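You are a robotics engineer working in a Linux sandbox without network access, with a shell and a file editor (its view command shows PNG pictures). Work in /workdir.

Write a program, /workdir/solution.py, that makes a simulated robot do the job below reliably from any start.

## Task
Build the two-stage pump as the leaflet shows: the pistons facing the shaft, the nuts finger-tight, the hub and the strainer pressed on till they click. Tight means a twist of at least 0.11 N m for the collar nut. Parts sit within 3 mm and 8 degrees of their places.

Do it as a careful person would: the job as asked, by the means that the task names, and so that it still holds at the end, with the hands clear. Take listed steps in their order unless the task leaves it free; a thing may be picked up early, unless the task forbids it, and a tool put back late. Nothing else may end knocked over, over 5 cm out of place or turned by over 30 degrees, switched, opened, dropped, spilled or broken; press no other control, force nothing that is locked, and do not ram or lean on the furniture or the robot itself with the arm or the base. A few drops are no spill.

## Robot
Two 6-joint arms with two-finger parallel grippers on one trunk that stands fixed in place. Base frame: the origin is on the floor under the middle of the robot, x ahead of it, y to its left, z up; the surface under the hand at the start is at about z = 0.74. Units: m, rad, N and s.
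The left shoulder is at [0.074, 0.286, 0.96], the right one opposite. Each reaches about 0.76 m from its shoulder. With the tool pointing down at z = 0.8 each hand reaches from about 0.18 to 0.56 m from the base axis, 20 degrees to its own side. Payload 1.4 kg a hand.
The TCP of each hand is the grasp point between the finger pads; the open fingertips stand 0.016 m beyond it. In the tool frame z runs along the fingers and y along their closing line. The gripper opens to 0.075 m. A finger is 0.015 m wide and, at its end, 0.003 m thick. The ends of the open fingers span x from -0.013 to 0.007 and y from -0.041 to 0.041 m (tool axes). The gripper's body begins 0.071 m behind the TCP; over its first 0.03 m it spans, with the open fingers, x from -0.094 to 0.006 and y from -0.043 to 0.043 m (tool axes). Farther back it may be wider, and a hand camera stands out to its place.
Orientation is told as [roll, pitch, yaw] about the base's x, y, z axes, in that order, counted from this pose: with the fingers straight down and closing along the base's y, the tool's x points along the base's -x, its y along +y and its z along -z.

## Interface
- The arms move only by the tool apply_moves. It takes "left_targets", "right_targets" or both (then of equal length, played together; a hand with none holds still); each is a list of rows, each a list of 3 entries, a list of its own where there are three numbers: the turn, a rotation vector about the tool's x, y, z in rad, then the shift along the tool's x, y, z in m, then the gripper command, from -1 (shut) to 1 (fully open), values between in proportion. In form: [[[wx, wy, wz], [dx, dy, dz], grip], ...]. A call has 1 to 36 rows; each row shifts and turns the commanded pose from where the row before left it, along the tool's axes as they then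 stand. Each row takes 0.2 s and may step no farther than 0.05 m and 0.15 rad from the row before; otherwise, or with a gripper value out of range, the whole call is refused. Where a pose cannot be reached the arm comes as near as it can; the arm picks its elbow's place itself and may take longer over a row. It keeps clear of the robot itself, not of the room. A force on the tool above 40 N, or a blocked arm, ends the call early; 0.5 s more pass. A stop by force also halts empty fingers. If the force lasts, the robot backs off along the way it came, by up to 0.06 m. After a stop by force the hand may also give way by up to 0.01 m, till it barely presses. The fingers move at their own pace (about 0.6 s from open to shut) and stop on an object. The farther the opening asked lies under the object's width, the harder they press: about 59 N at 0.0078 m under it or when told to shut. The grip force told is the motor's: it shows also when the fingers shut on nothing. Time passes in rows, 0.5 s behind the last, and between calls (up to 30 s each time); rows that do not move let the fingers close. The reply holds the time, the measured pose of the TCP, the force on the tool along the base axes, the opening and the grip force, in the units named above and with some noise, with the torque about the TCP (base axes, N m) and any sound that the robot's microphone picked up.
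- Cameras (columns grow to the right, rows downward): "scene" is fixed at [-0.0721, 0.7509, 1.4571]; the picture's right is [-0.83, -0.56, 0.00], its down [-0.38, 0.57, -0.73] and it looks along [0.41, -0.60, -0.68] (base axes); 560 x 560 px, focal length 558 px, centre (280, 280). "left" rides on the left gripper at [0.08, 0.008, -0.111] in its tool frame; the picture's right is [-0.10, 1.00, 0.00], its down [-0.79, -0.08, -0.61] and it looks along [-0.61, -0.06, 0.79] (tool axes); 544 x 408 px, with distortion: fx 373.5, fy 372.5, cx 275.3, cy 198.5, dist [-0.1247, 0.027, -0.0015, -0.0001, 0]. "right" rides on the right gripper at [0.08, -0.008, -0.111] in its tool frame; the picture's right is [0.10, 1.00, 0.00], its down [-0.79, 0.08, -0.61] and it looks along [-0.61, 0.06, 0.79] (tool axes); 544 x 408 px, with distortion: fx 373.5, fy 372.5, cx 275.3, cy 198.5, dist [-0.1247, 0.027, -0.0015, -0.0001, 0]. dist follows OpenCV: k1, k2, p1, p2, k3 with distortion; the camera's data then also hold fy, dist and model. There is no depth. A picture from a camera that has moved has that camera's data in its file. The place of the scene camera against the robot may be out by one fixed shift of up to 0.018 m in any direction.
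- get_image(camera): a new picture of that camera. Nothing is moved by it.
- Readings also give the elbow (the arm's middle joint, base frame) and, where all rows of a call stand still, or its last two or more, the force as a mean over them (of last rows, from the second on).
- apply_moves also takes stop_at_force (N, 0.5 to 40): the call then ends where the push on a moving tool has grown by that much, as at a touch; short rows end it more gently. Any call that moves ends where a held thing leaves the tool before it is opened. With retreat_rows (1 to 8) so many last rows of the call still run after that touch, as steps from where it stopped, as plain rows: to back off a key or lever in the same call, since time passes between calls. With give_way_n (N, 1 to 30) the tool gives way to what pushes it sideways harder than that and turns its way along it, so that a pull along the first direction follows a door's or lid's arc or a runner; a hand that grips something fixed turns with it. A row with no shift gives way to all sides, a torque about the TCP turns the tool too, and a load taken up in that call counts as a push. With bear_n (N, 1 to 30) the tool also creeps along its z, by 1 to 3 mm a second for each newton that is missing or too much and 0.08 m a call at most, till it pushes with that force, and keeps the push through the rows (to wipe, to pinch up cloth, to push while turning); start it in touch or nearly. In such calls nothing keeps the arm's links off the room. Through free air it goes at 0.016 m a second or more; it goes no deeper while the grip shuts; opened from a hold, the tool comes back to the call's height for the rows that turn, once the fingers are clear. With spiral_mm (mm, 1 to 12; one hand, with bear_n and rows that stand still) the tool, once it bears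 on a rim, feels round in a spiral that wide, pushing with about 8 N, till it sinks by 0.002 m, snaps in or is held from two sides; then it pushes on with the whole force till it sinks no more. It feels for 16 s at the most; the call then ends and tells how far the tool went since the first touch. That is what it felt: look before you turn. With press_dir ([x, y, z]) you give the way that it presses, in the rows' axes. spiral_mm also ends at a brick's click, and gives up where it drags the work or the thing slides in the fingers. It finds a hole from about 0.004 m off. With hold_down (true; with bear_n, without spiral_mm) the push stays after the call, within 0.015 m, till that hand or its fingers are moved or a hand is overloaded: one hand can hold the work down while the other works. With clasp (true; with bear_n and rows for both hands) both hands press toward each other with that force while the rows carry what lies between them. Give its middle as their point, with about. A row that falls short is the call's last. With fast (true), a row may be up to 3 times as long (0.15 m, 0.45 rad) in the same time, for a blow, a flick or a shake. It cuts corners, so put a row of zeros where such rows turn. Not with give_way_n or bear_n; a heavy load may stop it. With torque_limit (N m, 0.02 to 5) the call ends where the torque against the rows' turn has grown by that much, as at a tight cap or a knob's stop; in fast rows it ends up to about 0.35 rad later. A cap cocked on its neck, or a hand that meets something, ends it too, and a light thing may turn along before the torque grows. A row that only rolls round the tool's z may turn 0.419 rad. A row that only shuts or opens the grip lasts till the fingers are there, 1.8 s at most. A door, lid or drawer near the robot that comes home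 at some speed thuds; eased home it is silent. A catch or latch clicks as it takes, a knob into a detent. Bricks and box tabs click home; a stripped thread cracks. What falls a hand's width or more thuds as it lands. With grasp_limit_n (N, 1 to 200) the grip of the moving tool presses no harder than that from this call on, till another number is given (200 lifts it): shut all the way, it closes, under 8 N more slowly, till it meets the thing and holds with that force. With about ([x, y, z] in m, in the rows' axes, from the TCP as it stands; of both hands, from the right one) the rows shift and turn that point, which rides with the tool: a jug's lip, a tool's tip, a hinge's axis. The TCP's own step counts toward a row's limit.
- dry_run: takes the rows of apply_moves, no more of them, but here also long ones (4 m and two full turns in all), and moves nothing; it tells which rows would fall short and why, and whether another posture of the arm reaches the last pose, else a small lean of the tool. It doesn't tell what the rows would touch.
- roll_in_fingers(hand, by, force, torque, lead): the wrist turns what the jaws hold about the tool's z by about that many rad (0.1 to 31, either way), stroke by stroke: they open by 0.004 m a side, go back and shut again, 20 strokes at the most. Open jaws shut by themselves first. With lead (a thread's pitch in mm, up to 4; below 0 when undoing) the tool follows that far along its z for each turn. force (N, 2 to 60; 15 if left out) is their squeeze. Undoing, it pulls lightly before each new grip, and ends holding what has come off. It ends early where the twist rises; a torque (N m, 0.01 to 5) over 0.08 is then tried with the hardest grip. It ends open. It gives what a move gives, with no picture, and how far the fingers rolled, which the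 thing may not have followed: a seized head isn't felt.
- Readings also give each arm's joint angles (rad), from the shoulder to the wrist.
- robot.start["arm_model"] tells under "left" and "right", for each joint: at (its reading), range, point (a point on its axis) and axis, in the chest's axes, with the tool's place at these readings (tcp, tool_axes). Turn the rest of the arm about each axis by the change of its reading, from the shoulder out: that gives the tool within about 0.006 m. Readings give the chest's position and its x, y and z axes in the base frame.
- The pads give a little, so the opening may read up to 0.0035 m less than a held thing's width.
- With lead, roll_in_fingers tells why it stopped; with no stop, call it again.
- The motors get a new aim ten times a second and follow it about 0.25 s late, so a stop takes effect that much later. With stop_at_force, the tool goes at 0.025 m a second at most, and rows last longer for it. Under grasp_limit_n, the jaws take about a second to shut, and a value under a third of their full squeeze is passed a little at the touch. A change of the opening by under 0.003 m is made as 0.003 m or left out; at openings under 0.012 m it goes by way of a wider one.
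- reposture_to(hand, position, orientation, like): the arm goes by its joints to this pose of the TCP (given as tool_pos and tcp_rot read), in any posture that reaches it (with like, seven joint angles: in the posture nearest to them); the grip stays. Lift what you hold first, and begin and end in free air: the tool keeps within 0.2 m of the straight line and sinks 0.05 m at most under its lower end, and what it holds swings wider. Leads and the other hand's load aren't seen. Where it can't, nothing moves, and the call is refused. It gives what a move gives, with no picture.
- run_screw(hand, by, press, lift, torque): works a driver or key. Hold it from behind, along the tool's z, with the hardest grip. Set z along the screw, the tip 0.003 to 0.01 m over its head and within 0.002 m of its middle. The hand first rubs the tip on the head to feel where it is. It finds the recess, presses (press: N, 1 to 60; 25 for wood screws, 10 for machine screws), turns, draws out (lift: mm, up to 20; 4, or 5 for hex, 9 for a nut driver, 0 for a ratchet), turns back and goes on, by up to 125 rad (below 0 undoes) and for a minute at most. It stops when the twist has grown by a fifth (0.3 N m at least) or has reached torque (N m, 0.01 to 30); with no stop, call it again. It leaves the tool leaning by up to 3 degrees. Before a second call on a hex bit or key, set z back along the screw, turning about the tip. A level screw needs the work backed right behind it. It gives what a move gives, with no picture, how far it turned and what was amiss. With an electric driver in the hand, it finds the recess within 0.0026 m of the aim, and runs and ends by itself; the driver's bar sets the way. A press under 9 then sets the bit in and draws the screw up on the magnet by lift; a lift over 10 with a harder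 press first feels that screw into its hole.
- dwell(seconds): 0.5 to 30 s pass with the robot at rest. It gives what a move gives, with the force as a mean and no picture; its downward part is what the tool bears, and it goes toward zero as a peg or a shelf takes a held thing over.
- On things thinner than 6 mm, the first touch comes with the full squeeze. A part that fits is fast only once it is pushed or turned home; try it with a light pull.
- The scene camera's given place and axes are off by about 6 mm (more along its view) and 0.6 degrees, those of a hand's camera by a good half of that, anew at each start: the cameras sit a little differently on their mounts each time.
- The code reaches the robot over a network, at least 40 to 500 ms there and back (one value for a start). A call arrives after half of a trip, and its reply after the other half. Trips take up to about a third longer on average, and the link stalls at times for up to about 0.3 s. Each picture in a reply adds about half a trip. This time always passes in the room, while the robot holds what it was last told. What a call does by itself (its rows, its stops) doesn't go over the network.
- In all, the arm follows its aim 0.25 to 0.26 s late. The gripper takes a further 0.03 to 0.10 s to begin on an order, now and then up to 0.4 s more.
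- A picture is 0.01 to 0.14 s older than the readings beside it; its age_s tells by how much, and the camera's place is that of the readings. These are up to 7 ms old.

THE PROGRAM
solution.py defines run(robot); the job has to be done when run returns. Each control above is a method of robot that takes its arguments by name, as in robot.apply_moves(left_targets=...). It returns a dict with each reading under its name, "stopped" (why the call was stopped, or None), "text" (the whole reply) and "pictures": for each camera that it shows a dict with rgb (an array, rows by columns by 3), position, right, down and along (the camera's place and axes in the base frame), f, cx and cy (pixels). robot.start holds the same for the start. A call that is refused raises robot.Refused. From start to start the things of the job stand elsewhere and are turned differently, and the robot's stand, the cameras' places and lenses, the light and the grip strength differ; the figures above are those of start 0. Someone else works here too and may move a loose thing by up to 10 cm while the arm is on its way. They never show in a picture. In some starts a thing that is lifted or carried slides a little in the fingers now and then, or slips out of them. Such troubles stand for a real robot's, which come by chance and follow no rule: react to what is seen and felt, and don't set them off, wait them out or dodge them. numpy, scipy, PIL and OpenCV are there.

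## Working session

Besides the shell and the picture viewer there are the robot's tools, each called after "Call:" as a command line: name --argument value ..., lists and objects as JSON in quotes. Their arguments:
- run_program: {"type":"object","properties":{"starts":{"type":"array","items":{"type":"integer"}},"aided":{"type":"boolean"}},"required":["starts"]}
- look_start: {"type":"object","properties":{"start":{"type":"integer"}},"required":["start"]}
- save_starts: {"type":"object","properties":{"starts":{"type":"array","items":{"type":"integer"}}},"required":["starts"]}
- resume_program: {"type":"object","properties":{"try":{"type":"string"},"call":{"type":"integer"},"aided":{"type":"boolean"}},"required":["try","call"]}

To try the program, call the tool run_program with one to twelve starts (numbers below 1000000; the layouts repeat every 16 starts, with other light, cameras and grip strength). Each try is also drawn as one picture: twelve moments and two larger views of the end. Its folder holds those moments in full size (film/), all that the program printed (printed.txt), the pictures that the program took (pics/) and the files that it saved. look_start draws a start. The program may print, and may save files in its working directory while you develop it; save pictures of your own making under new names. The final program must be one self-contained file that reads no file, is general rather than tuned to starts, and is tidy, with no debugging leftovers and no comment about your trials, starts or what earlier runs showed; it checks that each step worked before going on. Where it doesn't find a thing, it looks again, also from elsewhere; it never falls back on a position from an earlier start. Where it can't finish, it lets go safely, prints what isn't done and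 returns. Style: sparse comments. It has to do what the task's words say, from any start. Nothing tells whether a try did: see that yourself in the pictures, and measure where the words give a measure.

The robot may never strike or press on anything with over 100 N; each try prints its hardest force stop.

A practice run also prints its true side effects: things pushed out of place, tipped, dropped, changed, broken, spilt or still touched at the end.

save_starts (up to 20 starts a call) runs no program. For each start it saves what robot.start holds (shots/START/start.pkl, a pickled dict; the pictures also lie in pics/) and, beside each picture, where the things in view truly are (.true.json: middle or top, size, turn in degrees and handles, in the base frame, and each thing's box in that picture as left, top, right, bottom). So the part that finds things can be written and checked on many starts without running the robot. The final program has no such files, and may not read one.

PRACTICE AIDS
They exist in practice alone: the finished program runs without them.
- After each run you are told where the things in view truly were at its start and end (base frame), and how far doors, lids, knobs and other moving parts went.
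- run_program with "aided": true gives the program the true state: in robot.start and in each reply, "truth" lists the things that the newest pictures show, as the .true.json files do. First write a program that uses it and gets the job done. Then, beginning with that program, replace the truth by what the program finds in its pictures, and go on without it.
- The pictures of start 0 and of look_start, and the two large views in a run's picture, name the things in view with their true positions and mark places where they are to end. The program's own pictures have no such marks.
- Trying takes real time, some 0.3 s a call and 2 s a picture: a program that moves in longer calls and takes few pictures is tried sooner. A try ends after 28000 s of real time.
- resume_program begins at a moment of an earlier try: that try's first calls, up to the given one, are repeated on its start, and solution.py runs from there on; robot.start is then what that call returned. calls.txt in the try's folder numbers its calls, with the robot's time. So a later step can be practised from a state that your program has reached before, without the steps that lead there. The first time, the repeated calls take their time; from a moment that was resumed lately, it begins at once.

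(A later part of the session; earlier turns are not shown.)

```bash
cd /workdir; cat runs/016_start14/log.txt | grep -v "   pump" | cut -c1-330; python dev/vv.py 16 held nut -r 70 -n 4
```

```text
 397 collar nut left 0.221 True tool [7.0 0.0] [0.368 -0.098 0.748] 13
 399   seen collar nut [1.2 0.5 -0.0 0.0 -0.0 74.0]
 401   part 0.696 0.636 140 [-0.2 0.1 -0.5 0.0 -0.0 -44.5]
 410   closed 12 13 [-0.6 0.3 -0.3 1.8 -2.1 -0.7] [1.300 -0.300 0.900]
 412   held 0.665 72.8 [0.357 -0.064 0.368 -0.056 -1.437 0.296] wide 0.668 [0.2 -0.1 0.5 -0.0 -10.6 1.5]
 414   held 0.561 73.7 [0.1 0.0 -0.1 0.1 -2.3 1.9] wide 0.579 [0.1 0.0 -0.1 0.3 -20.8 6.0]
 414   align [0.1 -3.4 -0.6 2.4 10.2 -4.3]
 417   held 0.559 72.8 [0.0 -0.0 -0.0 0.1 -1.8 1.2] wide 0.564 [-0.0 0.0 0.0 0.3 -16.6 3.7]
 417   align [-1.2 -0.2 1.0 3.9 -0.7 -2.9]
 426   held 0.524 72.8 [0.039 -0.035 -0.072 -0.001 -0.968 -0.854] wide 0.539 [0.2 -0.0 -0.2 -0.0 -9.6 -1.2]
 426   align [0.4 0.4 1.0 4.7 0.4 0.5]
 430   press 6.87 [0.2 0.0 -6.1 1.1 -4.3 -1.7] [-0.5 -0.3 7.3] 
 430 in h 6.87 [0.2 0.0 -6.1 1.1 -4.3 -1.7] F [-0.5 -0.3 7.3] T 0.04 -0.04 -0.05 op 12 50.7  {"left joints allow a turn about the tool's z of": [1.92, -2.269]}
 431 pressed h 6.85 [0.1 -0.0 -6.3 1.1 -4.3 -1.7] F [-0.8 -0.1 5.1] T -0.03 -0.06 -0.01 op 12 51.2  {"left joints allow a turn about the tool's z of": [1.92, -2.269]}
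 432   held 0.548 72.8 [-0.023 -0.020 -0.078 0.027 -1.364 -1.089] wide 0.566 [0.4 -0.0 -0.5 0.4 -31.2 -0.7]
 432 ([0.4, 0.147, 0.841], 179.0, 0)
 433 turned h 6.50 [1.3 0.3 -6.5 8.7 10.4 1036.0] F [-1.9 0.0 -0.3] T -0.07 -0.01 0.01 op 12 51.1  {"left joints allow a turn about the tool's z of": [0.873, -3.316]}
 434   held 0.578 72.8 [0.1 -0.0 0.1 -0.1 -0.9 -2.2] wide 0.592 [0.1 -0.0 0.1 -0.1 -16.1 -4.3]
 434 ([0.4, 0.147, 0.841], 120.0, 0)
 438 ([0.4, 0.147, 0.841], 120.0, 0)
 439 shut h 4.92 [0.4 0.4 -4.9 17.9 5.6 -3.0] F [1.200 -0.900 0.500] T 0 0.03 -0.02 op 17.3 10.4  {"left joints allow a turn about the tool's z of": [1.92, -2.269]}
 440 turned h 2.78 [-0.0 0.0 -2.3 28.0 7.8 1026.0] F [0.1 -1.6 4.3] T 0.03 -0.01 0.03 op 17 9.7  {"left joints allow a turn about the tool's z of": [0.873, -3.316]}
 441   held 0.0818 89.7 [-0.2 -0.0 -0.1 -0.1 0.4 -1.7] wide 0.505 [1.6 -0.1 4.4 0.4 4.9 3.0]
 441 ([0.4, 0.147, 0.841], 78.0, 0)
 445 ([0.4, 0.147, 0.841], 77.0, 0)
 446 shut h 7.01 [-0.2 0.7 -6.9 29.4 6.6 -21.8] F [0.700 -1.200 0.900] T -0.02 0.01 -0.02 op 17 9.6  {"left joints allow a turn about the tool's z of": [1.92, -2.094]}
 447 turned h 5.13 [0.3 -0.3 -5.0 39.3 -0.8 1014.4] F [-0.500 -0.100 1.000] T 0.01 0.01 0 op 17 10  {"left joints allow a turn about the tool's z of": [0.873, -3.316]}
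 448   held 0.487 87.7 [1.240 -0.118 1.204 0.172 0.828 1.369] wide 0.491 [1.1 -0.1 1.5 0.5 -1.2 9.6]
 448 ([0.4, 0.147, 0.84], 18.0, 0)
 452 ([0.4, 0.147, 0.84], 18.0, 0)
 453 shut h 5.17 [-0.4 0.6 -5.2 39.4 8.4 -31.6] F [1.300 0.300 -0.200] T 0 0.04 -0.01 op 17 10.5  {"left joints allow a turn about the tool's z of": [1.92, -2.094]}
 455 rolled h 2.04 [-1.8 -3.5 -2.0 187.2 -97.5 -1592.6] F [-2.2 0.3 -0.9] T -0.01 0.07 -0.02 op 21 9.2 fingers rolled: 1.571 strokes: 2 stopped: the grip shut on nothing {'fingers rolled': 1.571, 'strokes': 2}
 456 ([0.4, 0.147, 0.84], -72.0, 0)
 457 rolled h 2.05 [-1.8 -3.5 -2.0 187.2 -97.5 -1592.6] F [-0.300 0.200 -1.400] T 0.04 0.11 -0.03 op 21 10 fingers rolled: 0.0 strokes: 0 stopped: the jaws are shut, and hold nothing {'fingers rolled': 0.0, 'strokes': 0}
 458 ([0.4, 0.147, 0.84], -72.0, 0)
 459 rolled h 2.04 [-1.8 -3.5 -2.0 187.4 -98.8 -1590.7] F [-0.200 -0.100 -1.300] T 0.06 0.09 -0.02 op 21 9.6 fingers rolled: 0.0 strokes: 0 stopped: the jaws are shut, and hold nothing {'fingers rolled': 0.0, 'strokes': 0}
 460 ([0.4, 0.147, 0.84], -72.0, 0)
11
```

View /workdir/tmp/v.png

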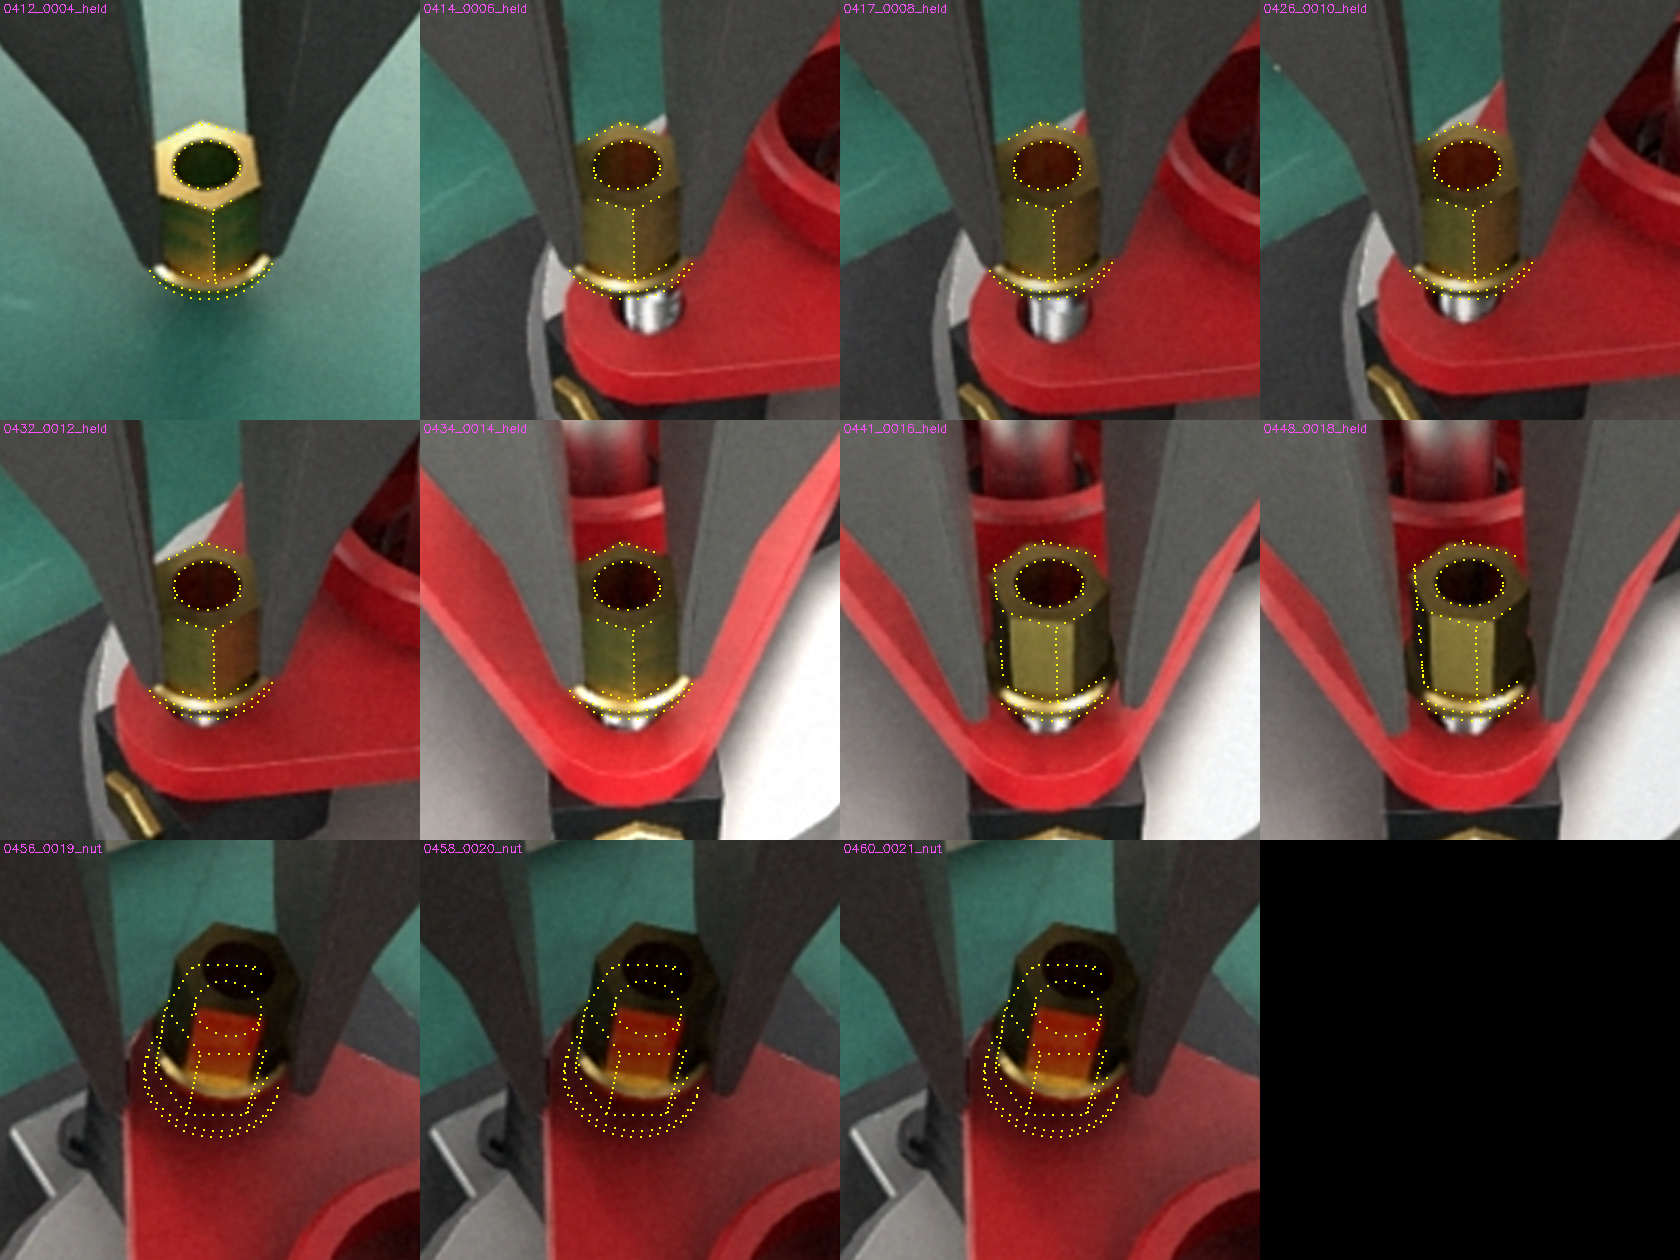

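```bash
cd /workdir; ls; wc -l src/*; cat mk
```

```text
dev
mk
pics
runs
shots
solution.py
src
start0
tmp
    96 src/00_base.py
   210 src/10_shape.py
   183 src/20_view.py
   118 src/25_parts.py
   114 src/30_chain.py
   230 src/40_arm.py
   209 src/50_scene.py
   192 src/55_detect.py
   204 src/60_plan.py
   234 src/70_survey.py
   243 src/75_handle.py
    68 src/80_job.py
  2101 total
#!/bin/bash
# ./mk [dbg DRIVER] [-r RUN:TAG]   or   ./mk final
cd /workdir; python - "$@" <<'P'
import glob,sys,re,symtable,builtins,pickle
a=sys.argv[1:]; res=None
if '-r' in a:
    i=a.index('-r'); run,tag=a[i+1].split(':'); del a[i:i+2]
    d=glob.glob('/workdir/runs/%s*'%(run if '_' in run else '%03d_'%int(run)))[0]; res=f'{d}/state_{tag}.pkl'
    print(d.split('/')[-1],[l for l in open(d+'/log.txt') if 'STATE %s '%tag in l])
final=a==['final']
parts=[open(f).read().strip('\n') for f in sorted(glob.glob('src/*.py'))+([] if final else ['dev/%s.py'%x for x in a])]
s='\n\n\n'.join(parts)+'\n'
s=''.join(l for l in s.splitlines(True) if not l.rstrip().endswith('#dbg')) if final else s+'RESUME=%r\n'%res
t=symtable.symtable(s,'s','exec'); g={x.get_name() for x in t.get_symbols() if x.is_assigned() or x.is_imported()}|set(dir(builtins))|({'CALLS'} if not final else set())
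def walk(t):
    for x in t.get_symbols():
        if x.is_global() and x.get_name() not in g and not x.is_declared_global() and x.get_name()!='JOB': print('UNDEFINED',t.get_name(),x.get_name())
    for c in t.get_children(): walk(c)
walk(t); open('solution.py','w').write(s); print(s.count('\n'),'lines')
P
```

```bash
cd /workdir; cat src/00_base.py src/40_arm.py
```

```text
"""Assembles the two-stage pump of the leaflet with two arms and their hand cameras."""
import copy
import functools
import math

import cv2
import numpy as np
from scipy.ndimage import binary_erosion, maximum_filter1d
from scipy.spatial import ConvexHull
from scipy.spatial.transform import Rotation

MM = 1e-3
DEG = math.pi / 180
X, Y, Z = np.eye(3)
TABLE = 0.74


class Trouble(Exception):
    """Something went wrong in a step that may be tried again."""


class Failure(Exception):
    """The job can't go on."""


# ---------------------------------------------------------------- rigid frames

def rot(vector):
    return cv2.Rodrigues(np.array(vector, float))[0]


def rotvec(matrix):
    return Rotation.from_matrix(matrix[:3, :3]).as_rotvec()


def frame(position=(0, 0, 0), rotation=None):
    result = np.eye(4)
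    result[:3, 3] = position
    if rotation is not None:
        result[:3, :3] = rotation
    return result


def flat(x=0.0, y=0.0, z=0.0, yaw=0.0):
    return frame((x, y, z), rot(Z * yaw))


def twist(vector):
    return frame(vector[:3], rot(vector[3:]))


def untwist(pose):
    return np.r_[pose[:3, 3], rotvec(pose)]


def inv(pose):
    return frame(-pose[:3, :3].T @ pose[:3, 3], pose[:3, :3].T)


def carry(pose, points):
    return np.asarray(points) @ pose[:3, :3].T + pose[:3, 3]


def shifted(pose, vector):
    return frame(pose[:3, 3] + vector, pose[:3, :3])


def turned(pose, vector, about=None):
    about = pose[:3, 3] if about is None else about
    return frame(about, rot(vector)) @ frame(-about) @ pose


def yaw_of(pose):
    return math.atan2(pose[1, 0], pose[0, 0])


def tilt_of(pose):
    return math.acos(np.clip(pose[2, 2], -1, 1))


def wrap(angle, period=2 * math.pi):
    return (angle + period / 2) % period - period / 2


def norm(vector):
    return np.linalg.norm(vector, axis=-1)


def unit(vector):
    return vector / np.maximum(norm(vector)[..., None], 1e-12)


def polar(radius, angle):
    return np.stack([radius * np.cos(angle), radius * np.sin(angle)], -1)


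# ---------------------------------------------------------------- an arm with its gripper and camera

SPAN = 0.075
MARGIN, HEADROOM = 10, 8 * MM
TIP = 0.0155
STIFFNESS, RIGIDITY = 2000.0, 10000.0
MOUNTS = {"left": [0.0806, 0.0077, -0.1108, -0.4957, -0.5469, 1.6021],
          "right": [0.0806, -0.0077, -0.1108, -0.5330, -0.4832, 1.4163]}
FINGERS = {side: Shape(finger(side)) for side in (1, -1)}
FINGER_SKINS = {side: np.vstack([shape.skin(5), shape.points[shape.points[:, 2] > 0]]) + Z * MM
                for side, shape in FINGERS.items()}
BODY_SKIN = Shape([Prism(box(-94, 7, -46, 46), -101, -69), Prism(box(-78, 7, -30, 30), -70, -55),
                   Prism(circle(33, (-43, 0)), -220, -100), Prism(box(58, 104, -26, 26), -140, -95),
                   Prism(box(-20, 70, -20, 20), -150, -112)], step=8, cell=2).skin(8)


def hand_cloud(opening):
    return np.vstack([BODY_SKIN] + [skin + Y * side * opening / 2 for side, skin in FINGER_SKINS.items()])


def grip_for(width):
    return min(2 * width / SPAN - 1, 1)


def between(start, goal, step=0.03, angle=0.12):
    """Poses along the straight way to the goal."""
    gap = gaps(goal[None], start[None])[0]
    count = int(max(norm(gap[:3]) / step, norm(gap[3:]) / angle)) + 1
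    return [turned(shifted(start, gap[:3] * k / count), gap[3:] * k / count) for k in range(1, count + 1)]


class Arm:
    def __init__(self, robot, side):
        self.robot, self.side, self.chain = robot, side, Chain(robot.start, side)
        self._take(robot.start)
        self.command, self.grip, self.offset = self.reading, 1.0, np.eye(4)
        self.told_mount = self.mount = twist(np.array(MOUNTS[side]))
        self.load, self.hold, self.width, self.squeeze = None, None, 0.0, 200

    def _take(self, reply):
        side = self.side
        self.reply, self.reading = reply, read_pose(reply, side)
        self.joints = np.array(reply[side + "_joint angles"])[JOINTS]
        self.opening, self.force = reply[side + "_opening"], np.array(reply[side + "_wrist_force"])

    @property
    def pose(self):
        return self.offset @ self.chain.true(self.reading, self.joints)

    @property
    def aim(self):
        return self.offset @ self.chain.true(self.command, self.joints)

    def cloud(self):
        """Points on the hand and on what it holds, in the tool frame."""
        held = [carry(self.hold, self.load.kind.cloud)] if self.load else []
        return np.vstack([hand_cloud(self.opening)] + held)

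    def move(self, aims, grips=None, joints=None, **options):
        """Plays a row for each aim (a true pose); tells whether all of them ran without a stop."""
        aims = inv(self.offset) @ np.array(aims)
        if joints is None:
            joints, room = self.chain.solve(aims, self.joints)
            if room.min() < -0.12:
                raise Trouble(f"the {self.side} arm can't reach there")
        commands = np.linalg.inv(self.chain.warp(joints)) @ aims @ inv(self.chain.tool)
        rows, last = [], self.command
        for command, grip in zip(commands, grips or [self.grip] * len(commands)):
            for pose in between(last, command, 0.048, 0.145):
                step = untwist(inv(last) @ pose)
                rows.append((pose, [step[3:].round(6).tolist(), step[:3].round(6).tolist(), float(grip)]))
                last = pose
        for first in range(0, len(rows), 36):
            poses, targets = zip(*rows[first:first + 36])
            self._take(self.robot.apply_moves(**{self.side + "_targets": list(targets)}, **options))
            self._follow([self.command, *poses], options)
            self.grip = targets[-1][2]
            dbg_lead(self)  #dbg
            if self.reply["stopped"]:
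                return False
        return True

    def _follow(self, path, options):
        """Reckons where a call has left the commanded pose."""
        self.command = path[-1]
        if self.reply["stopped"]:
            path = np.array([pose for start, end in zip(path, path[1:]) for pose in [start, *between(start, end, MM, 0.01)]])
            self.command = path[norm(gaps(path, self.reading[None]) * [1, 1, 1, 0.1, 0.1, 0.1]).argmin()]
        gap = self.reading[:3, 3] - self.command[:3, 3]
        if "press_dir" in options:
            way = self.command[:3, :3] @ options["press_dir"]
            lead = way * max(self.force[2] - 2, 0) / STIFFNESS
            self.command = shifted(self.command, lead + (gap if "spiral_mm" in options else way * (gap @ way)))
        elif self.reply["stopped"] and norm(gap) > 5 * MM:
            self.command = self.reading

    def shift(self, vector, step=0.02, **options):
        return self.move(between(self.aim, shifted(self.aim, vector), step), **options)

    def gap(self, goal):
        return gaps(goal[None], self.pose[None])[0]

    def nudge(self, goal, gain=1.0, **options):
        """Moves the command by what the readings say is still missing to the goal."""
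        gap = self.gap(goal) * gain
        if self.force[2] > 7 and "stop_at_force" not in options:
            gap[2] = max(gap[2], 0)
        return self.move(between(self.aim, turned(shifted(self.aim, gap[:3]), gap[3:]), 0.008, 0.08), **options)

    def settle(self, goal, within=0.6 * MM, tries=5):
        """Works against the joints' friction till the readings put the tool at the goal."""
        for attempt in range(tries):
            gap = self.gap(goal)
            if norm(gap[:3] * [1, 1, 0.4]) < within and norm(gap[3:]) < 15 * within:
                break
            self.nudge(goal, 0.9 if attempt < 2 else 0.6)

    def sink(self, goal, within=0.7 * MM):
        """Goes down to the goal, ready to stop at a touch; tells how far above it the tool has stayed."""
        stops = 0
        for attempt in range(5):
            gap = self.gap(goal)
            if stops > 1 or norm(gap[:3] * [1, 1, 0.7]) < within:
                break
            stops += not self.nudge(goal, 1.0 if attempt < 2 else 0.7, stop_at_force=7)
        return -self.gap(goal)[2]

    def press(self, force, depth=0.0, **options):
        """Lets the tool creep straight down, for about that depth, till it bears with that force."""
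        way = self.aim[:3, :3].T @ -Z
        return self.move([self.aim] * min(int(max(depth, 0) / 0.003) + 4, 36), bear_n=force, press_dir=way.round(5).tolist(), **options)

    def relax(self):
        self.move([shifted(self.pose, Z * max(self.force[2], 0) / RIGIDITY)])

    def open(self, width, **options):
        self.move([self.aim], [grip_for(width)], **options)

    def shut(self, force=200):
        self.open(0, **({} if force == self.squeeze else {"grasp_limit_n": force}))
        self.squeeze = force

    def take(self, part, hold):
        self.load, self.hold, self.width = part, hold, self.opening

    @property
    def holding(self):
        return self.opening > max(self.width - 6 * MM, self.width / 2)

    def check_load(self):
        if not self.holding:
            raise Trouble(f"the {self.load.kind.name} has slipped out")

    def adjust(self, view, fit, keep=True):
        """Takes a fit of fixed things, made about the tool, as a correction of where the tool is."""
        seen = inv(fit.move) @ view.tool
        if keep:
            self.chain.learn(view.joints, view.reading, seen, fit.info)
        modelled = self.chain.true(view.reading, view.joints)
        gap = np.linalg.solve(fit.info + np.diag(sizes(1.2, 0.2) ** -2), fit.info @ gaps(seen[None], modelled[None])[0])
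        self.offset = turned(shifted(modelled, gap[:3]), gap[3:]) @ inv(modelled)
        self.place(view)

    def look(self):
        view = View(self.robot.get_image(camera=self.side)["pictures"][self.side])
        view.arm, view.joints, view.opening = self, self.joints, self.opening
        view.reading = view.told @ inv(self.told_mount)
        self.place(view)
        return view

    def place(self, view):
        """Gives a view the camera pose that the present calibration implies, and masks the fingers in it."""
        view.pose = self.mount
        mask = np.zeros(view.rgb.shape[:2], np.uint8)
        for side, shape in FINGERS.items():
            for wedge in shape.pieces:
                pixels = view.pixels(wedge.corners() * MM + Y * side * view.opening / 2)
                cv2.fillConvexPoly(mask, cv2.convexHull(np.round(pixels).astype(np.int32)), 1)
        view.blocked = cv2.dilate(mask, np.ones((5, 5), np.uint8)) > 0
        view.tool = self.offset @ self.chain.true(view.reading, view.joints)
        view.pose = view.tool @ self.mount

    def find_mount(self, views):
        """Finds how the camera really sits from the edges of the fingers."""
        sights = []
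        for view in views:
            view.pose = self.told_mount
            view.blocked = np.zeros_like(view.blocked)
            sights += [(view, shape, frame(Y * side * view.opening / 2), ()) for side, shape in FINGERS.items()]
        starts = [np.r_[0, 0, depth, 0, 0, 0] for depth in (0, 0.006, -0.006)]
        fit = best_fit(sights, self.told_mount, sizes((2, 2, 5), 0.2), (22, 12, 8, 5, 3, 2), starts)
        self.mount = inv(fit.move) @ self.told_mount
        for view in views:
            self.place(view)
        return fit.quality

    def route(self, goal, relief):
        """Poses and joint angles of a way to the goal: straight up, over everything, straight down."""
        chain, start, cloud = self.chain, self.chain.true(self.command, self.joints), self.cloud()
        (last,), (room,) = chain.solve(goal)
        if room < -0.05:
            raise Trouble(f"the {self.side} arm can't reach there")
        (first,), (cramped,) = chain.solve(start, self.joints)
        for tuck in (0, 0.3, 0.6, 1):
            shares = np.linspace(0, 1, int(np.abs(last - first).max() / 0.09 + 14 * tuck) + 3)[:, None]
            joints = first + (last - first) * shares
            joints[:, 1:5] += tuck * np.sin(math.pi * shares) * ([0.25, 1.45, 1.2, 1.57] - joints[:, 1:5])
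            poses = chain.warp(joints) @ chain.nominal(joints)[0] @ chain.tool
            poses[0], poses[-1] = start, goal
            rise = maximum_filter1d(np.maximum(relief.rise(poses, cloud, MARGIN) + HEADROOM, 0), 3)
            for k in range(len(rise)):
                rise = np.maximum(rise, rise[k] - 0.02 * np.abs(np.arange(len(rise)) - k))
            poses[:, 2, 3] += rise
            up, down = between(start, poses[0], 0.02), between(poses[-1], goal, 0.02)
            poses = np.array(up + list(poses) + [poses[-1]] + down)
            joints = np.vstack([[first] * len(up), joints, [last] * (len(down) + 1)])
            joints, room = chain.solve(poses, joints)
            if room.min() > max(min(cramped - 0.01, -0.07), -0.3):
                return poses, joints
        raise Trouble(f"the {self.side} arm finds no way there")

    def travel(self, goal, relief):
        self.offset = np.eye(4)
        poses, joints = self.route(goal, relief)
        if self.move(poses, joints=joints) and norm(self.gap(goal)[:3]) > 0.012:
            self.move([self.aim] * 3)
        if self.reply["stopped"] or norm(self.gap(goal)[:3]) > 0.025:
            self.command = self.reading
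            raise Trouble(f"the {self.side} arm didn't arrive")
        self.command = self.command @ twist(untwist(inv(self.command) @ self.reading) * 0.3)
```

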